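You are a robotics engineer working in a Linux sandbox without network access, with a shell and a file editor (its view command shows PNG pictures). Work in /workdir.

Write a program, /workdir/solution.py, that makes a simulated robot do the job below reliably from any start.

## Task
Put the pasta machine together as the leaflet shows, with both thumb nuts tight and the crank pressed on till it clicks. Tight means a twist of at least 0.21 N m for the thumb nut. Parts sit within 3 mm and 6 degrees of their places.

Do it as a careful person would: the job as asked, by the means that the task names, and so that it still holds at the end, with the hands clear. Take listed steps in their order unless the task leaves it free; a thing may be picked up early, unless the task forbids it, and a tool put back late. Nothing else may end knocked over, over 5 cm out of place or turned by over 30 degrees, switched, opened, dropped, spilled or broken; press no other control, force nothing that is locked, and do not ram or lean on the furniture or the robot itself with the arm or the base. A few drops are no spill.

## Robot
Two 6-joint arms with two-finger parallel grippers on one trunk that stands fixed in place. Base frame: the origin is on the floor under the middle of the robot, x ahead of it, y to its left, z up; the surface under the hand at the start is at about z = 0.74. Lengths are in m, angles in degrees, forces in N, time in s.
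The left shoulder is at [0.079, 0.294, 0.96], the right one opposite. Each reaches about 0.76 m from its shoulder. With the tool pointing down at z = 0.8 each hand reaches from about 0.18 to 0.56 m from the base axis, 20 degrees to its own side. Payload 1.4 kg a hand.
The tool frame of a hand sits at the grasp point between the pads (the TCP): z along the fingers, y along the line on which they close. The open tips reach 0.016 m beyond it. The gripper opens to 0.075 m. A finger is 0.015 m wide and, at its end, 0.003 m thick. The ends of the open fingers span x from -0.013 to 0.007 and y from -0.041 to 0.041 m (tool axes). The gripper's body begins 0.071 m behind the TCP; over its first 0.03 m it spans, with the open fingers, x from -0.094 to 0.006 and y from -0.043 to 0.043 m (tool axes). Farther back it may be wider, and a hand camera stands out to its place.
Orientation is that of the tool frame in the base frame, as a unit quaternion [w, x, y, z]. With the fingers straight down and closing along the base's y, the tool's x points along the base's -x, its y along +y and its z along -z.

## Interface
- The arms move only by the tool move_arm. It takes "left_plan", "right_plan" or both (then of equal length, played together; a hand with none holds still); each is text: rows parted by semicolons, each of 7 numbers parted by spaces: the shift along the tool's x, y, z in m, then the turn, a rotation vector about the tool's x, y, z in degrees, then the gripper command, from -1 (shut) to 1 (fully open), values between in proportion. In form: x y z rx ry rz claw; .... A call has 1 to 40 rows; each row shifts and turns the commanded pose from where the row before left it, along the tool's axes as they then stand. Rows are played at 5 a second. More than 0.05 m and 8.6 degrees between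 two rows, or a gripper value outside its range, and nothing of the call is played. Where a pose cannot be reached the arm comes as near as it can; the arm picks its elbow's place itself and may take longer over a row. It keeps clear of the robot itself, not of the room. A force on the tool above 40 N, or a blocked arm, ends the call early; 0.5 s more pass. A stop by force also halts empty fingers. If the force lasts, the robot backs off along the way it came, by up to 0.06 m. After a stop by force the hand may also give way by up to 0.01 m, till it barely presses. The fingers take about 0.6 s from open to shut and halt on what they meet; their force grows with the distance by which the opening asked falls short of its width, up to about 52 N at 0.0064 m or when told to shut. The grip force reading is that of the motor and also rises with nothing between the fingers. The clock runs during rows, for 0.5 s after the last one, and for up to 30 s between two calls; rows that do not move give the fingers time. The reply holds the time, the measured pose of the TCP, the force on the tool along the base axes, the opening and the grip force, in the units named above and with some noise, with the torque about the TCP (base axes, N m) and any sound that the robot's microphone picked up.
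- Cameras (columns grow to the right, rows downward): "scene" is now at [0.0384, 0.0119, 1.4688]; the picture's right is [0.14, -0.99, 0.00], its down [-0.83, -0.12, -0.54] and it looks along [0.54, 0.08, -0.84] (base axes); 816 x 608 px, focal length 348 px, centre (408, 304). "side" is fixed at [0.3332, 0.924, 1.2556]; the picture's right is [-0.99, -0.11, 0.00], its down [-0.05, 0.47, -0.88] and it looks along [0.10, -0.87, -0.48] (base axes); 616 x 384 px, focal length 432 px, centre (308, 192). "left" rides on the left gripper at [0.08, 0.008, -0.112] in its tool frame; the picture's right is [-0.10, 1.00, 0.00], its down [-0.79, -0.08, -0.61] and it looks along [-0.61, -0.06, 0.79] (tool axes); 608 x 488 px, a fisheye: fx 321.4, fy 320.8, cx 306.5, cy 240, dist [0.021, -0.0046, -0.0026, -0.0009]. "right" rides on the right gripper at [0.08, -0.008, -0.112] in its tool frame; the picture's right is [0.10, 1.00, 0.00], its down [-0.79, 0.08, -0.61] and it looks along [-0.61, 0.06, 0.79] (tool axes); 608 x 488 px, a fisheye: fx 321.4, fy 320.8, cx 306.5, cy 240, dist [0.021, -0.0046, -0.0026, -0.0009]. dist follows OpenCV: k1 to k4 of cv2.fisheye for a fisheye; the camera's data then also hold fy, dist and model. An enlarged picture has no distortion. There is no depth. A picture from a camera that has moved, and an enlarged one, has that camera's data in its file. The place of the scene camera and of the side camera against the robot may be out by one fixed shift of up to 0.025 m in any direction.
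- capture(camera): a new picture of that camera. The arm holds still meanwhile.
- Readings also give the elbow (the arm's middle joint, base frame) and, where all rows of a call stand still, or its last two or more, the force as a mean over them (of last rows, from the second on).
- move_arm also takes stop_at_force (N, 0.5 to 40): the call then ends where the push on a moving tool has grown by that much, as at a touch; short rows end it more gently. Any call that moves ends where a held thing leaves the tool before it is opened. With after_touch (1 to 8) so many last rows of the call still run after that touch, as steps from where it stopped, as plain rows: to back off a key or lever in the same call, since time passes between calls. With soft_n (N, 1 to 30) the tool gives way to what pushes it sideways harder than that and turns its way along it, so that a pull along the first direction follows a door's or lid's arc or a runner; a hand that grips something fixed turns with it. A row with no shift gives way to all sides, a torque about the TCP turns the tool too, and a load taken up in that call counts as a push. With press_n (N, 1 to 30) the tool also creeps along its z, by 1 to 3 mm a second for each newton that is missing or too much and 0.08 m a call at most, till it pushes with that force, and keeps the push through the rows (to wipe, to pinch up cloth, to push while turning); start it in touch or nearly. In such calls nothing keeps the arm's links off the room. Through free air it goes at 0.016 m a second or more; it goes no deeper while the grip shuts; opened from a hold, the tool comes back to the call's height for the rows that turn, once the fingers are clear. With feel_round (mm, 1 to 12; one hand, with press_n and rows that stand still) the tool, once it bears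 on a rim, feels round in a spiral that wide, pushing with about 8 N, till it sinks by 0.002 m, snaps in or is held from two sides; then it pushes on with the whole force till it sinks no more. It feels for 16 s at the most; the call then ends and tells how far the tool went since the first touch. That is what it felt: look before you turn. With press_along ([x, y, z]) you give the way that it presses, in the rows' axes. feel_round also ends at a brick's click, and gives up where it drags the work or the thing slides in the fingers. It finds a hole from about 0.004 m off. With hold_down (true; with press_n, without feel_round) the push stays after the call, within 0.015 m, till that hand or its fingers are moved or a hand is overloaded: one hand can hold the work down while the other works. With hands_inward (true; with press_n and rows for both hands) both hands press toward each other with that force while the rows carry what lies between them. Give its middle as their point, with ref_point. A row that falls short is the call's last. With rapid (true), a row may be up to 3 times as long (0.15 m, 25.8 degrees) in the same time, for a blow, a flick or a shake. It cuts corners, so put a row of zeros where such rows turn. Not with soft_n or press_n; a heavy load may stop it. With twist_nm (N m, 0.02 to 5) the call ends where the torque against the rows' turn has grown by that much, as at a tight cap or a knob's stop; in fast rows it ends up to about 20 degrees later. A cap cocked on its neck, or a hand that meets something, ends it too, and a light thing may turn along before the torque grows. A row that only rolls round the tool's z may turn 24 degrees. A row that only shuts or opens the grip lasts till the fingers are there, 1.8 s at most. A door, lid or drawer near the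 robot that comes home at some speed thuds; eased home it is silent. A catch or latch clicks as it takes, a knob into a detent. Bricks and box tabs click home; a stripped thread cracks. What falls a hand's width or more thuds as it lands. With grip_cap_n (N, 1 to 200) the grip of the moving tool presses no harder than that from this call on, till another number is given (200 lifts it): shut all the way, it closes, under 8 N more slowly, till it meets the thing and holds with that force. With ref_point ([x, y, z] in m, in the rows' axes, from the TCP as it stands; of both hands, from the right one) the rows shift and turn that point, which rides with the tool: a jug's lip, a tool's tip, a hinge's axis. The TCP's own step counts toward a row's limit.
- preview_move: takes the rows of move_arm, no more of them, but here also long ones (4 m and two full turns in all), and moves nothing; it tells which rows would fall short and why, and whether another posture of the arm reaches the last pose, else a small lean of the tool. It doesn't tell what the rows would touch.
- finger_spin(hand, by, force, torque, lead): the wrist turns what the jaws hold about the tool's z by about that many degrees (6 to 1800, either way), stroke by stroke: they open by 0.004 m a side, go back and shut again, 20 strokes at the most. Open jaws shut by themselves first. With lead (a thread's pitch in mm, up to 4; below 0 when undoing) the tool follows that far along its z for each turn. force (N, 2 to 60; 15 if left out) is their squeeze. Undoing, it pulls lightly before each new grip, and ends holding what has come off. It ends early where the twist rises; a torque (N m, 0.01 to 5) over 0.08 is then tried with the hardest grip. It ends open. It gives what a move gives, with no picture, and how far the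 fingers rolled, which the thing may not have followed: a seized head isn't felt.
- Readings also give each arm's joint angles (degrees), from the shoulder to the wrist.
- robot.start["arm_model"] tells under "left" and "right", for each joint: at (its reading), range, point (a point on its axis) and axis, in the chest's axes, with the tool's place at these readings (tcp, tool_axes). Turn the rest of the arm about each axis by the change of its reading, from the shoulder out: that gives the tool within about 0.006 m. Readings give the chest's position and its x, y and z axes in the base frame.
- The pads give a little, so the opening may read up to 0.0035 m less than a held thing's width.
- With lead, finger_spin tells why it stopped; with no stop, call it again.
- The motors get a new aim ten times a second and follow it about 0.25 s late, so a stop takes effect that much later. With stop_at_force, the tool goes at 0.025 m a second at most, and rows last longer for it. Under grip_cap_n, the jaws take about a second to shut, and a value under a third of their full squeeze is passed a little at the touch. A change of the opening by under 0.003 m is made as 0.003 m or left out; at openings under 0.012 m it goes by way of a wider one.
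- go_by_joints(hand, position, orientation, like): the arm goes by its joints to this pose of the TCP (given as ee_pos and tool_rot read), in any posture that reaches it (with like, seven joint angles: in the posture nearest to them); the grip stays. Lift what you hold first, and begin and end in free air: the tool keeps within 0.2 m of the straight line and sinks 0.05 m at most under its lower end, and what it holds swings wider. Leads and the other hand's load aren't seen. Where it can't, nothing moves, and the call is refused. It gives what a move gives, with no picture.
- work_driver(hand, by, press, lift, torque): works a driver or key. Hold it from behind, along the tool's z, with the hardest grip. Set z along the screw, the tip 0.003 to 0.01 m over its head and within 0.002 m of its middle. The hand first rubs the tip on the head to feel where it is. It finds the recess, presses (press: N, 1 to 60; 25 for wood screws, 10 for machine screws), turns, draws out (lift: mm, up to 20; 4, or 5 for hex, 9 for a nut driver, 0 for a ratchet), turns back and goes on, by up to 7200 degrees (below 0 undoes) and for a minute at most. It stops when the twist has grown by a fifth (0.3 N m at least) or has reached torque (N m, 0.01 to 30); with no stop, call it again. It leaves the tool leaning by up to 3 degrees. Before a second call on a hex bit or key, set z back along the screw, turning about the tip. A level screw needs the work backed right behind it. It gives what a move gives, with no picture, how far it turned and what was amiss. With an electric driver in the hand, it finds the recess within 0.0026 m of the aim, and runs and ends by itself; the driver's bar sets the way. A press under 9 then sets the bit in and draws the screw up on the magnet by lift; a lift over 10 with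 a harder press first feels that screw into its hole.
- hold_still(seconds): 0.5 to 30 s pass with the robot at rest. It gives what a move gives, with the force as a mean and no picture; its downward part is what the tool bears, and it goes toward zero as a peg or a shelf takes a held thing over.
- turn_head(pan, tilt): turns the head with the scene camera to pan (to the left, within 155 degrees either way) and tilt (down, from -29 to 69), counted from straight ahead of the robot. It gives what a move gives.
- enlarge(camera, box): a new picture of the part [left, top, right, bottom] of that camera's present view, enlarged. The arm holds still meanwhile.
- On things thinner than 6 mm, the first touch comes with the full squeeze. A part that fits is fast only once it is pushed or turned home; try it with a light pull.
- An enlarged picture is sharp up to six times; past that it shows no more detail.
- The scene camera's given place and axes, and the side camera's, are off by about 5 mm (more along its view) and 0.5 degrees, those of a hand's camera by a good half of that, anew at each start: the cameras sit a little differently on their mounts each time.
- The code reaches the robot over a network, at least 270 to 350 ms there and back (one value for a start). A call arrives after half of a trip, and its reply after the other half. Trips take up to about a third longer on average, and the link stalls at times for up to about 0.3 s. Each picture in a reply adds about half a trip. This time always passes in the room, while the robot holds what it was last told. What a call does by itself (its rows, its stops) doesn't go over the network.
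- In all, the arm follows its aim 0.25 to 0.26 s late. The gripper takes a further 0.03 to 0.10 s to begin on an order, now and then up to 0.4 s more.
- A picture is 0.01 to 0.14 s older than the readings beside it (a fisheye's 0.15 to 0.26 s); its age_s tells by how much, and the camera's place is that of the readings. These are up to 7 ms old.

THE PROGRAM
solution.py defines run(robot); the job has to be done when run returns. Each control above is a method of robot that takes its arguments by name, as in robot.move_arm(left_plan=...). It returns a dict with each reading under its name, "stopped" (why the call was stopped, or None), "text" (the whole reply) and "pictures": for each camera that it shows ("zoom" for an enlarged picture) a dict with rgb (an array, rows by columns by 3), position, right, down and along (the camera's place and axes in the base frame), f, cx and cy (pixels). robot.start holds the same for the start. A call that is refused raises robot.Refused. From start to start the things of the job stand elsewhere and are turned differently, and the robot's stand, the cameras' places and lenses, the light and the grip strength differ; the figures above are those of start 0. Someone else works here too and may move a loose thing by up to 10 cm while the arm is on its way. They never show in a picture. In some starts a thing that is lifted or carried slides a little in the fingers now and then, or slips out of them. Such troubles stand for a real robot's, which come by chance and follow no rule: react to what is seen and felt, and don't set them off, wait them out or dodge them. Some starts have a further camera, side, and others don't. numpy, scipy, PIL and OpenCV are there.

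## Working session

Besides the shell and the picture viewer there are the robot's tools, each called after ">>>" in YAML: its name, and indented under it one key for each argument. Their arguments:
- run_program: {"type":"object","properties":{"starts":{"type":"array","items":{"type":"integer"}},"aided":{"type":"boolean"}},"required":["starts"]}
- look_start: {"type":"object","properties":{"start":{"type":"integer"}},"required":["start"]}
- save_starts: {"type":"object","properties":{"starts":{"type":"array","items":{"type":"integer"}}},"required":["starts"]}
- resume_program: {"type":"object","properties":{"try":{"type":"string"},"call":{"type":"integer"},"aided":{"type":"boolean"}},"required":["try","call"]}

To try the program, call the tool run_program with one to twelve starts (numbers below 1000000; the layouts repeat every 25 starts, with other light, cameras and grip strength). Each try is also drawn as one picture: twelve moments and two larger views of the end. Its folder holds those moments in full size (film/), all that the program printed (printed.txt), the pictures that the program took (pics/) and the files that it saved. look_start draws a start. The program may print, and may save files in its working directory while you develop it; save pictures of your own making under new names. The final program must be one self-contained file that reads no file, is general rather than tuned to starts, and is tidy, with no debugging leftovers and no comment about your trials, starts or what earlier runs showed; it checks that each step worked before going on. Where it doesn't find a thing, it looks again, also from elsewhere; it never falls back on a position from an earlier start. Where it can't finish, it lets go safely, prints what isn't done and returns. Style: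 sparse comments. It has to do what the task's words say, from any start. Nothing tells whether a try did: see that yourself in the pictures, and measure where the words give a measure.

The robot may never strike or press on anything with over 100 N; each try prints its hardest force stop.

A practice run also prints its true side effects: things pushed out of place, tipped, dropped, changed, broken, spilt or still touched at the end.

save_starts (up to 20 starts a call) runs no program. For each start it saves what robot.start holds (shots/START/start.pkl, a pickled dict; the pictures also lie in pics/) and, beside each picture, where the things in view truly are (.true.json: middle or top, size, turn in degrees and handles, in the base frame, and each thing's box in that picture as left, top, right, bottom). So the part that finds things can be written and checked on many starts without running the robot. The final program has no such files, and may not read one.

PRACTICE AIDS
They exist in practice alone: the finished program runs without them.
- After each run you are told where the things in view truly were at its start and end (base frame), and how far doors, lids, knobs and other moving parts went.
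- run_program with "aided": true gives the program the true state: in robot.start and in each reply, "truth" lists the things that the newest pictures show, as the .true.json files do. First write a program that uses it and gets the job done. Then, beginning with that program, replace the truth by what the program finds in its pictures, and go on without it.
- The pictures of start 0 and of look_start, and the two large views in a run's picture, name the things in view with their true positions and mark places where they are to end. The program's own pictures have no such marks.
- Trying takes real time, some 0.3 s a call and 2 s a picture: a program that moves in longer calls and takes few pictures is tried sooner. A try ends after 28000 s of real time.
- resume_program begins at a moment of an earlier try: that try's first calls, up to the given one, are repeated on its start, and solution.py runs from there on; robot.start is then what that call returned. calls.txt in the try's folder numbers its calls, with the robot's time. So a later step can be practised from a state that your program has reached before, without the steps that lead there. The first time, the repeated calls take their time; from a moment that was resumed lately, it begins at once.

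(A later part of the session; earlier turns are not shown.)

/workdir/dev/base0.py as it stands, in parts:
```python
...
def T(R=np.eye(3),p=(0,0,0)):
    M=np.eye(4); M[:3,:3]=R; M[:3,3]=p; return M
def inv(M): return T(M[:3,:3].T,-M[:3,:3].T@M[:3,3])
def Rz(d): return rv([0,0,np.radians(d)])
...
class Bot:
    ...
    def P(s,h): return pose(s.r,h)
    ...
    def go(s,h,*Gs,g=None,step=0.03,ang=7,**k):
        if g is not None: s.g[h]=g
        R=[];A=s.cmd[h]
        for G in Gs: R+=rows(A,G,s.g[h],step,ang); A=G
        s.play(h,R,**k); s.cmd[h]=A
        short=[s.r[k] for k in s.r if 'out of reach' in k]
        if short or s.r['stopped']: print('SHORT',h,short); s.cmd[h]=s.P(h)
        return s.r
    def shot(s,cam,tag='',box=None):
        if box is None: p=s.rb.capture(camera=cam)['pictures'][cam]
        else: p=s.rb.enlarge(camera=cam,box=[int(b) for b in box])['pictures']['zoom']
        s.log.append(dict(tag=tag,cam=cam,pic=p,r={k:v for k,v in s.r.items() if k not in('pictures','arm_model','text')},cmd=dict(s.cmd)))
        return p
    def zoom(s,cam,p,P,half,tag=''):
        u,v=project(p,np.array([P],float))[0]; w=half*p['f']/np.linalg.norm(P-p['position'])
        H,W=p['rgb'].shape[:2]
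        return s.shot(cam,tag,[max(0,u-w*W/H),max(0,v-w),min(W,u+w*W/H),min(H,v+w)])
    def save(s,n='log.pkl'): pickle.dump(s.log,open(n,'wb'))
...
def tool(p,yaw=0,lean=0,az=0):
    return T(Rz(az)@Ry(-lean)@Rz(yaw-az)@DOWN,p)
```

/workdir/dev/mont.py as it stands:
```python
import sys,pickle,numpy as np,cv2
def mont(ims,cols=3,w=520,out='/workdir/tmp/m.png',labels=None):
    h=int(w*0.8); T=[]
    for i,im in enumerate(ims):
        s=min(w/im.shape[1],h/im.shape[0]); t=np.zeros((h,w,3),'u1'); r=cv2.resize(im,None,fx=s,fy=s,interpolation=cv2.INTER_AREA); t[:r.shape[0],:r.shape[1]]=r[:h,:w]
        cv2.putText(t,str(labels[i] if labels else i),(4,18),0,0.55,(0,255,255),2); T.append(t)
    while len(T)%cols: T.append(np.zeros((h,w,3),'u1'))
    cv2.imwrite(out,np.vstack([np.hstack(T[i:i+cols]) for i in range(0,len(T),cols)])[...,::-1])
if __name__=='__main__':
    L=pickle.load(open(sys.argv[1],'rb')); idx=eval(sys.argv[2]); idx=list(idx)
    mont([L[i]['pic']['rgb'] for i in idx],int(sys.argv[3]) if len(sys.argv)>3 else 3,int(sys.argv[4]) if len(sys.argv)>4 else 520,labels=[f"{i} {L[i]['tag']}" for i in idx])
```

View /workdir/tmp/m.png

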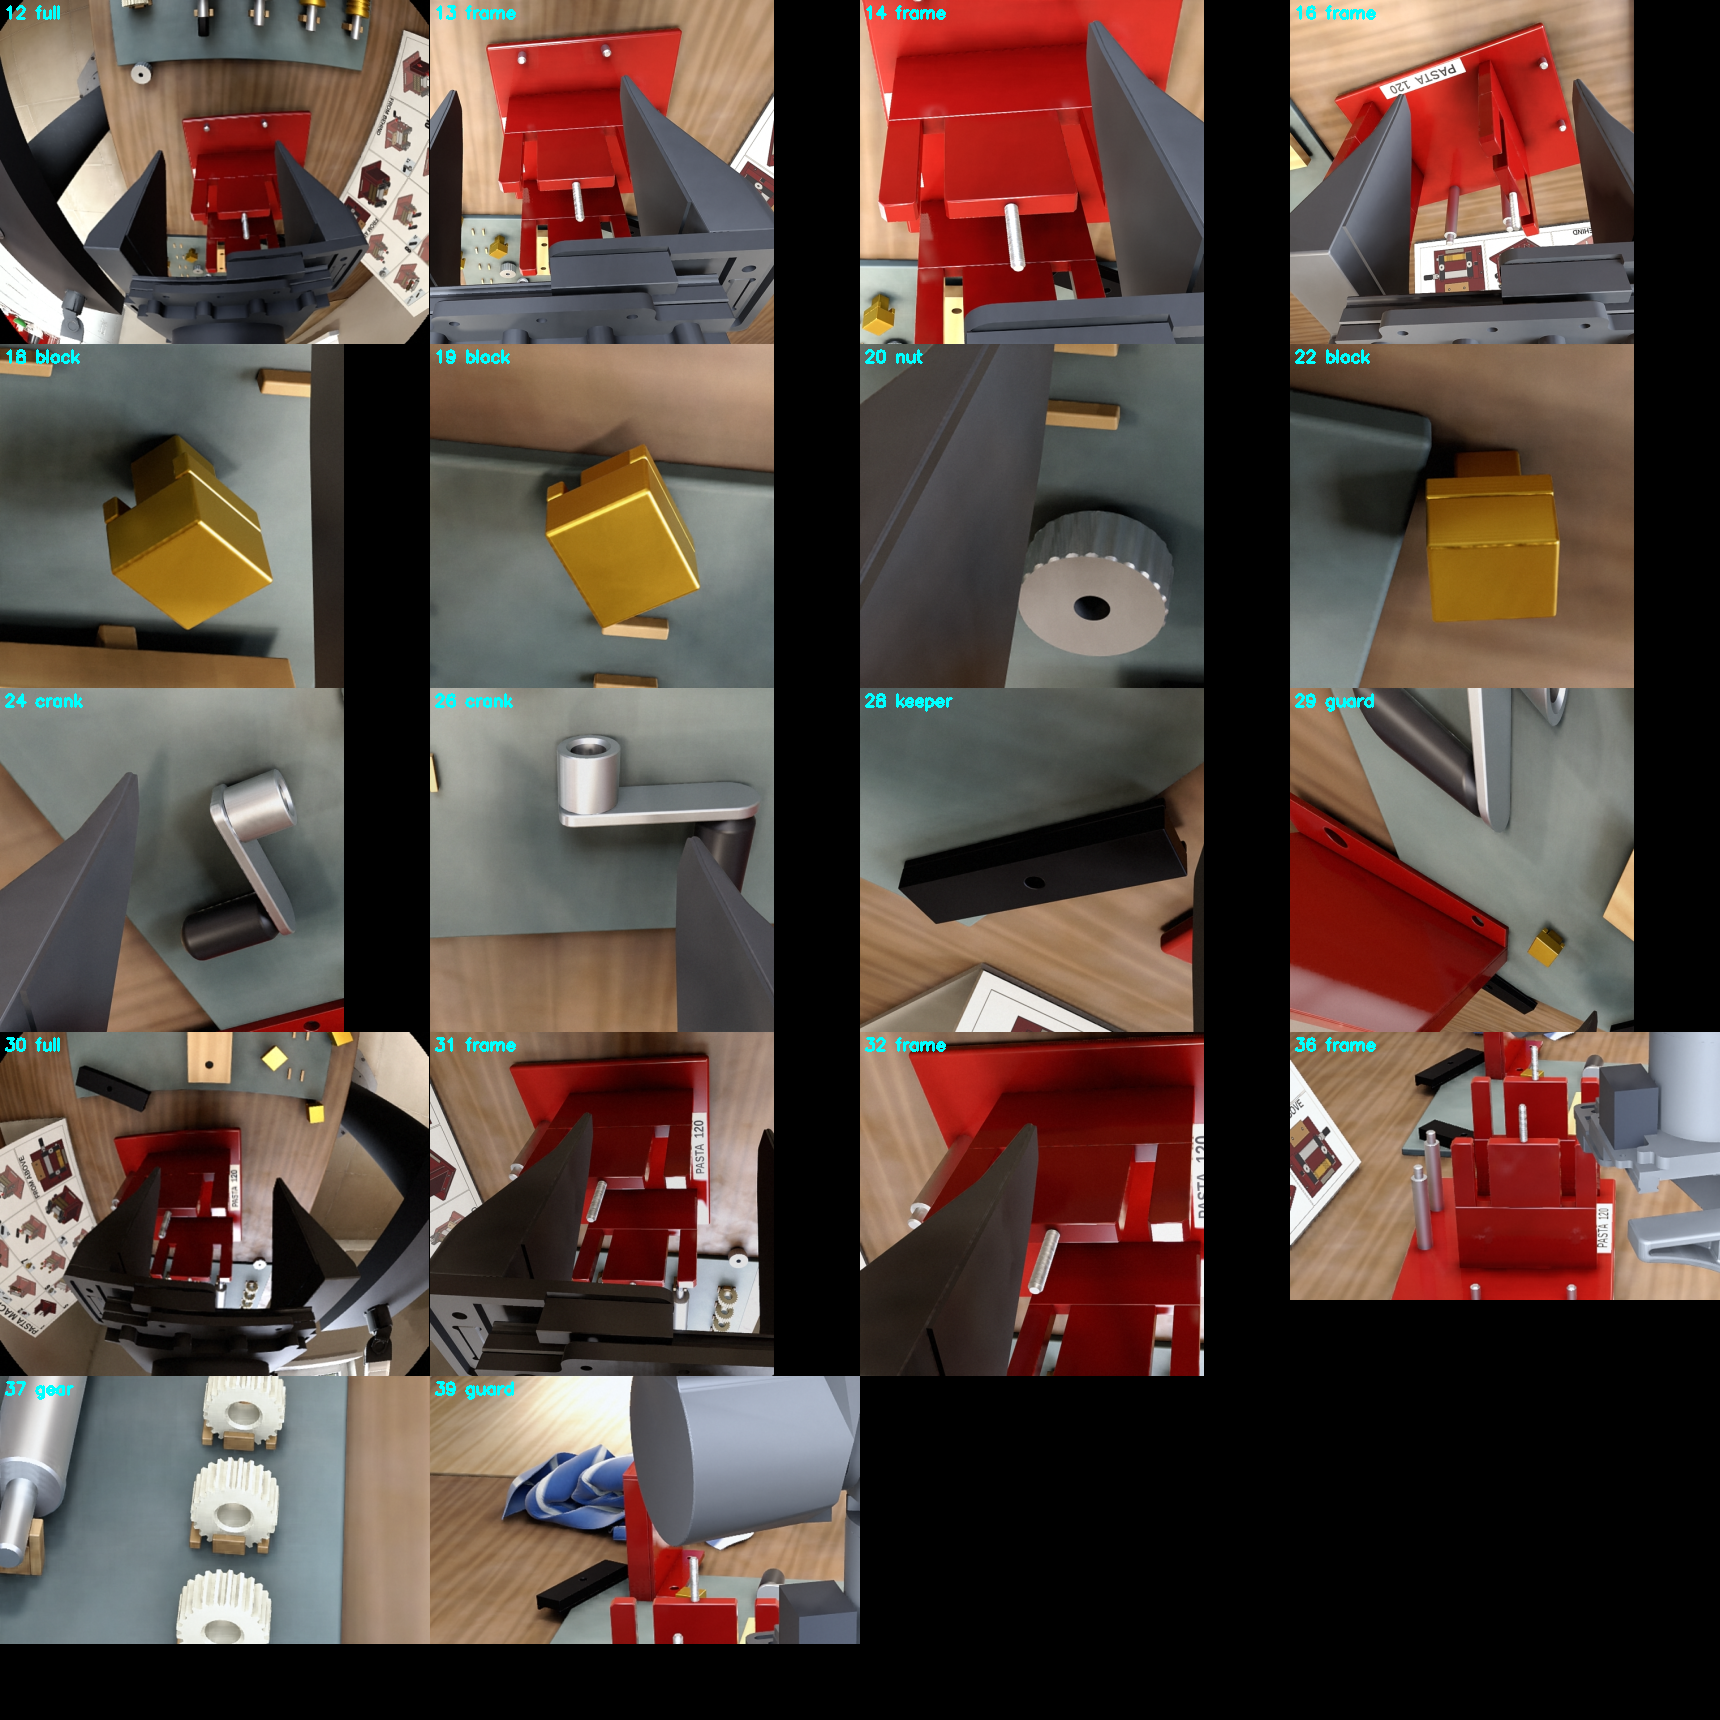

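```bash
cd /workdir
python3 - <<'EOF'
import sys; sys.path.insert(0,'dev')
from base0 import *
import json
p=json.load(open('runs/003_start0/pics/011_zoom.json')); p={k:np.array(v) for k,v in p.items()}
F=T(Rz(-84),[0.523,0.063,0.74])
def bp(u,v,z):
    d=p['along']+p['right']*(u-p['cx'])/p['f']+p['down']*(v-p['cy'])/p['f']; X=p['position']+d*(0.74+z-p['position'][2])/d[2]
    return ((inv(F)@np.r_[X,1])[:3]*1e3).round(1)
for n,u,v,z in [('c',160,173,.008),('c',655,190,.008),('c',671,544,.008),('c',115,525,.008),('Lbase',256,499,.008),('Lbase',283,500,.008),('Rbase',577,511,.008),('Rbase',603,512,.008),('post',360,205,.008),('post',514,211,.008),('dow',164,298,.008),('dow',146,454,.008),('stud',265,154,.166),('stud',625,167,.166),('lab',320,493,.008),('lab',538,537,.008)]+[('Ltop',244,303,z) for z in (.12,.13,.14)]+[('post',360,88,z) for z in (.07,.08,.09)]: print(n,bp(u,v,z))
EOF
cat > solution.py <<'EOF'
import sys,os; sys.path.insert(0,'/workdir/dev')
from base0 import *
def run(robot):
    b=Bot(robot); h='left'
    def show(t): print(t,b.P(h)[:3,3],'cmd',b.cmd[h][:3,3],b.r[h+'_ft_force'],b.r[h+'_ft_torque'],b.r[h+'_finger_gap'],b.r[h+'_finger_force'])
    F=T(Rz(-84),[0.523,0.063,0.74]); c=(F@[-0.052,-0.015,0.125,1])[:3]
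    G=lambda d: tool(c+d,6,8,6)
    b.go(h,G([0,0,0.08]),g=0.2); b.shot(h); b.go(h,G([0,0,0]),stop_at_force=20); show('down'); b.shot(h)
    b.go(h,G([0,0,0]),g=-1); b.r=robot.hold_still(seconds=1); show('grip')
    for i in range(1,7):
        b.go(h,G([-0.01*i,0,0]),step=0.005); show('pull')
    b.go(h,G([-0.05,0,0]));b.r=robot.hold_still(seconds=1); show('rest')
    b.shot('scene')
    for i in range(1,5):
        b.go(h,G([-0.05,0,0.006*i]),step=0.003);b.r=robot.hold_still(seconds=0.5); show('lift')
    b.shot('side'); b.shot(h)
    b.go(h,G([-0.05,0,0]),step=0.003); b.go(h,G([-0.05,0,0]),g=0.2); b.go(h,G([-0.05,0,0.1]))
    b.save()
EOF
```

```text
c [-113.6   78.2    8. ]
c [110.2  76.3   8. ]
c [ 109.  -103.4    8. ]
c [-115.4 -102.6    8. ]
Lbase [-59.2 -88.6   8. ]
Lbase [-48.2 -88.7   8. ]
Rbase [ 71.5 -89.6   8. ]
Rbase [ 82.1 -89.7   8. ]
post [-22.3  63.2   8. ]
post [46.6 62.2  8. ]
dow [-105.6    9.6    8. ]
dow [-106.  -69.    8.]
stud [-52.  -35.9 166. ]
stud [ 75.8 -37.4 166. ]
lab [-33.2 -84.9   8. ]
lab [  55.6 -102.1    8. ]
Ltop [-59.7 -68.9 120. ]
Ltop [-58.7 -75.7 130. ]
Ltop [-57.7 -82.6 140. ]
post [-22.7  78.4  70. ]
post [-22.4  69.8  80. ]
post [-22.   61.2  90. ]
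```

>>> run_program:
  starts: [0]

```text
start 0: the program ran to its end; ended at 41 s after 28 calls; force stops 0; side effects: none; picture: runs/006_start0/film.png
truly, at the start (base frame, m): pasta machine frame middle [0.523, 0.063, 0.823], turned -84.0 degrees; drive roller middle [0.452, 0.382, 0.769], turned 1.0 degrees; smooth roller middle [0.514, 0.39, 0.769], turned 1.0 degrees; grooved roller middle [0.576, 0.391, 0.769], turned 1.0 degrees; grooved roller middle [0.638, 0.392, 0.769], turned 1.0 degrees; gear middle [0.372, 0.493, 0.764], turned 1.0 degrees; gear middle [0.373, 0.441, 0.764], turned 1.0 degrees; gear middle [0.374, 0.389, 0.764], turned 1.0 degrees; gear middle [0.375, 0.337, 0.764], turned 1.0 degrees; bearing block middle [0.562, -0.267, 0.763], turned -104.0 degrees; bearing block middle [0.412, -0.158, 0.763], turned 140.0 degrees; bearing block middle [0.34, -0.199, 0.763], turned 123.0 degrees; bearing block middle [0.35, -0.097, 0.754], turned 16.0 degrees; keeper bar middle [0.611, -0.121, 0.756], turned -117.0 degrees; keeper bar middle [0.674, -0.321, 0.756], turned 156.0 degrees; feed table middle [0.482, -0.18, 0.763], turned -90.0 degrees
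truly, at the end (base frame, m): pasta machine frame middle [0.511, 0.068, 0.823], turned -79.0 degrees; drive roller middle [0.452, 0.382, 0.769], turned 1.0 degrees; smooth roller middle [0.514, 0.39, 0.769], turned 1.0 degrees; grooved roller middle [0.576, 0.391, 0.769], turned 1.0 degrees; grooved roller middle [0.638, 0.392, 0.769], turned 1.0 degrees; gear middle [0.372, 0.493, 0.764], turned 1.0 degrees; gear middle [0.373, 0.441, 0.764], turned 1.0 degrees; gear middle [0.374, 0.389, 0.764], turned 1.0 degrees; gear middle [0.375, 0.337, 0.764], turned 1.0 degrees; bearing block middle [0.562, -0.267, 0.763], turned -104.0 degrees; bearing block middle [0.412, -0.158, 0.763], turned 140.0 degrees; bearing block middle [0.34, -0.199, 0.763], turned 123.0 degrees; bearing block middle [0.35, -0.097, 0.754], turned 16.0 degrees; keeper bar middle [0.611, -0.121, 0.756], turned -117.0 degrees; keeper bar middle [0.674, -0.321, 0.756], turned 156.0 degrees; feed table middle [0.482, -0.18, 0.763], turned -90.0 degrees
SHORT left ['row 7 (row 7: joint 4 at its end (1 is at the shoulder); short by 0.016 m and 1.0 degrees)']
down [0.4999 0.1146 0.8674] cmd [0.5026 0.1131 0.865 ] [-6.8, 3.1, -0.1] [-0.02, -0.01, -0.03] 0.0451 0.1
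grip [0.5011 0.1106 0.8676] cmd [0.5026 0.1131 0.865 ] [-2.9, 2.3, -1.1] [-0.36, -0.28, -0.2] 0.0121 52.3
pull [0.4996 0.1094 0.8674] cmd [0.4926 0.1131 0.865 ] [-1.0, 1.7, 1.8] [0.19, 0.43, -0.24] 0.0119 52.1
pull [0.4988 0.1091 0.8678] cmd [0.4826 0.1131 0.865 ] [6.4, -3.0, 2.3] [0.28, 0.48, -0.23] 0.0119 51.6
pull [0.498  0.109  0.8677] cmd [0.4726 0.1131 0.865 ] [9.4, -3.7, 0.8] [0.47, 0.52, -0.23] 0.0119 52.3
pull [0.4972 0.1084 0.8677] cmd [0.4626 0.1131 0.865 ] [10.7, -3.4, 1.1] [0.52, 0.48, -0.27] 0.0119 51.4
pull [0.4967 0.1083 0.8674] cmd [0.4526 0.1131 0.865 ] [13.8, -3.4, -1.0] [0.59, 0.44, -0.29] 0.0121 52.2
pull [0.4958 0.1082 0.8673] cmd [0.4426 0.1131 0.865 ] [13.5, -2.6, -3.1] [0.74, 0.56, -0.35] 0.0121 52.6
rest [0.4963 0.1083 0.8669] cmd [0.4526 0.1131 0.865 ] [4.9, 0.7, -4.6] [0.2, -0.43, -0.34] 0.0119 52.4
lift [0.494  0.1089 0.8672] cmd [0.4526 0.1131 0.871 ] [5.7, 0.5, -4.9] [0.11, -0.25, -0.31] 0.0119 51.5
lift [0.4911 0.1095 0.8677] cmd [0.4526 0.1131 0.877 ] [2.7, 0.9, -8.6] [0.07, -0.42, -0.13] 0.0119 52.0
lift [0.4858 0.1106 0.8679] cmd [0.4526 0.1131 0.883 ] [1.1, 2.1, -10.4] [-0.07, -0.51, 0.09] 0.0119 51.9
lift [0.4809 0.1111 0.8689] cmd [0.4526 0.1131 0.889 ] [1.1, 1.1, -10.5] [-0.42, -0.46, 0.32] 0.0119 51.6
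```

```bash
cd /workdir; cat runs/006_start0/printed.txt | cut -c1-190; python3 dev/mont.py runs/006_start0/log.pkl "range(5)" 3 430
```

```text
SHORT left ['row 7 (row 7: joint 4 at its end (1 is at the shoulder); short by 0.016 m and 1.0 degrees)']
down [0.4999 0.1146 0.8674] cmd [0.5026 0.1131 0.865 ] [-6.8, 3.1, -0.1] [-0.02, -0.01, -0.03] 0.0451 0.1
grip [0.5011 0.1106 0.8676] cmd [0.5026 0.1131 0.865 ] [-2.9, 2.3, -1.1] [-0.36, -0.28, -0.2] 0.0121 52.3
pull [0.4996 0.1094 0.8674] cmd [0.4926 0.1131 0.865 ] [-1.0, 1.7, 1.8] [0.19, 0.43, -0.24] 0.0119 52.1
pull [0.4988 0.1091 0.8678] cmd [0.4826 0.1131 0.865 ] [6.4, -3.0, 2.3] [0.28, 0.48, -0.23] 0.0119 51.6
pull [0.498  0.109  0.8677] cmd [0.4726 0.1131 0.865 ] [9.4, -3.7, 0.8] [0.47, 0.52, -0.23] 0.0119 52.3
pull [0.4972 0.1084 0.8677] cmd [0.4626 0.1131 0.865 ] [10.7, -3.4, 1.1] [0.52, 0.48, -0.27] 0.0119 51.4
pull [0.4967 0.1083 0.8674] cmd [0.4526 0.1131 0.865 ] [13.8, -3.4, -1.0] [0.59, 0.44, -0.29] 0.0121 52.2
pull [0.4958 0.1082 0.8673] cmd [0.4426 0.1131 0.865 ] [13.5, -2.6, -3.1] [0.74, 0.56, -0.35] 0.0121 52.6
rest [0.4963 0.1083 0.8669] cmd [0.4526 0.1131 0.865 ] [4.9, 0.7, -4.6] [0.2, -0.43, -0.34] 0.0119 52.4
lift [0.494  0.1089 0.8672] cmd [0.4526 0.1131 0.871 ] [5.7, 0.5, -4.9] [0.11, -0.25, -0.31] 0.0119 51.5
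lift [0.4911 0.1095 0.8677] cmd [0.4526 0.1131 0.877 ] [2.7, 0.9, -8.6] [0.07, -0.42, -0.13] 0.0119 52.0
lift [0.4858 0.1106 0.8679] cmd [0.4526 0.1131 0.883 ] [1.1, 2.1, -10.4] [-0.07, -0.51, 0.09] 0.0119 51.9
lift [0.4809 0.1111 0.8689] cmd [0.4526 0.1131 0.889 ] [1.1, 1.1, -10.5] [-0.42, -0.46, 0.32] 0.0119 51.6
```

View /workdir/tmp/m.png

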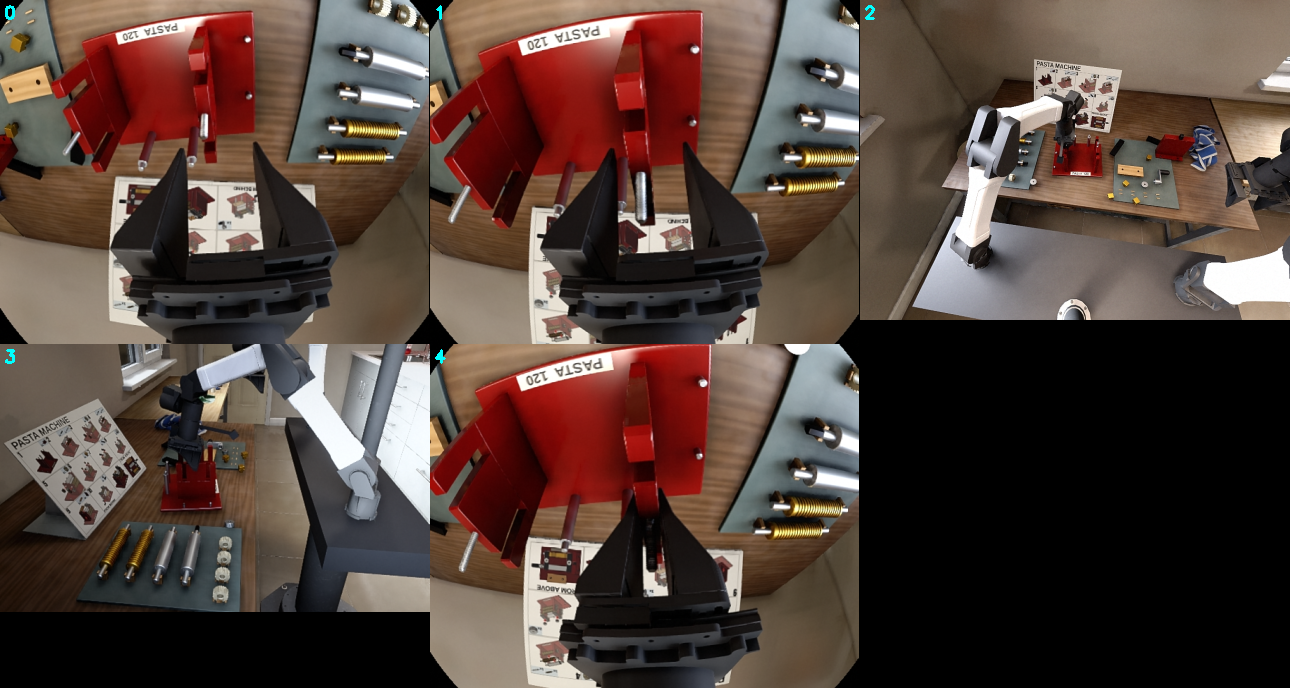

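```bash
cd /workdir
cat > solution.py <<'EOF'
import sys,os; sys.path.insert(0,'/workdir/dev')
from base0 import *
def run(robot):
    b=Bot(robot); pan=b.r['head pan, tilt'][0]
    for h,s in (('left',1),('right',-1)):
        az=s*80+pan*0.8; base=np.array([0.06,0.3*s,0]); p=b.P(h)[:3,3]; d=p-base
        a0=np.degrees(np.arctan2(d[1],d[0])); r0=np.hypot(d[0],d[1])
        Gs=[tool(base+[(r0+(0.19-r0)*min(1,2*t))*np.cos(np.radians(a0+(az-a0)*t)),(r0+(0.19-r0)*min(1,2*t))*np.sin(np.radians(a0+(az-a0)*t)),0.98],a0+(az-a0)*t) for t in np.linspace(0.15,1,6)]
        b.go(h,*Gs,step=0.04,ang=8)
    p=b.shot('scene','full')
    rgb=p['rgb'].astype(float); red=((rgb[...,0]>2.6*rgb[...,1])&(rgb[...,0]>2.2*rgb[...,2])&(rgb[...,0]>40)).astype('u1')
    n,lab,st,ce=cv2.connectedComponentsWithStats(cv2.morphologyEx(red,cv2.MORPH_CLOSE,np.ones((3,3)))); k=1+np.argmax(st[1:,4]); u,v=ce[k]
    d=p['along']+p['right']*(u-p['cx'])/p['f']+p['down']*(v-p['cy'])/p['f']; X=p['position']+d*(0.78-p['position'][2])/d[2]
    b.zoom('scene',p,X,0.135,'frame')
    R=Rz(45 if pan>40 else 0)
    for dx,dy,half in ((-0.03,0.33,0.2),(-0.12,-0.27,0.15),(0.08,-0.31,0.15),(-0.05,0,0.25)):
        b.zoom('scene',p,X+R@[dx,dy,-0.02],half,'tile')
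    if 'side' in robot.start['pictures']:
        p=b.shot('side','full'); b.zoom('side',p,X+[0,0,0.02],0.13,'frame')
    b.save()
EOF
```

```text
(no output)
```

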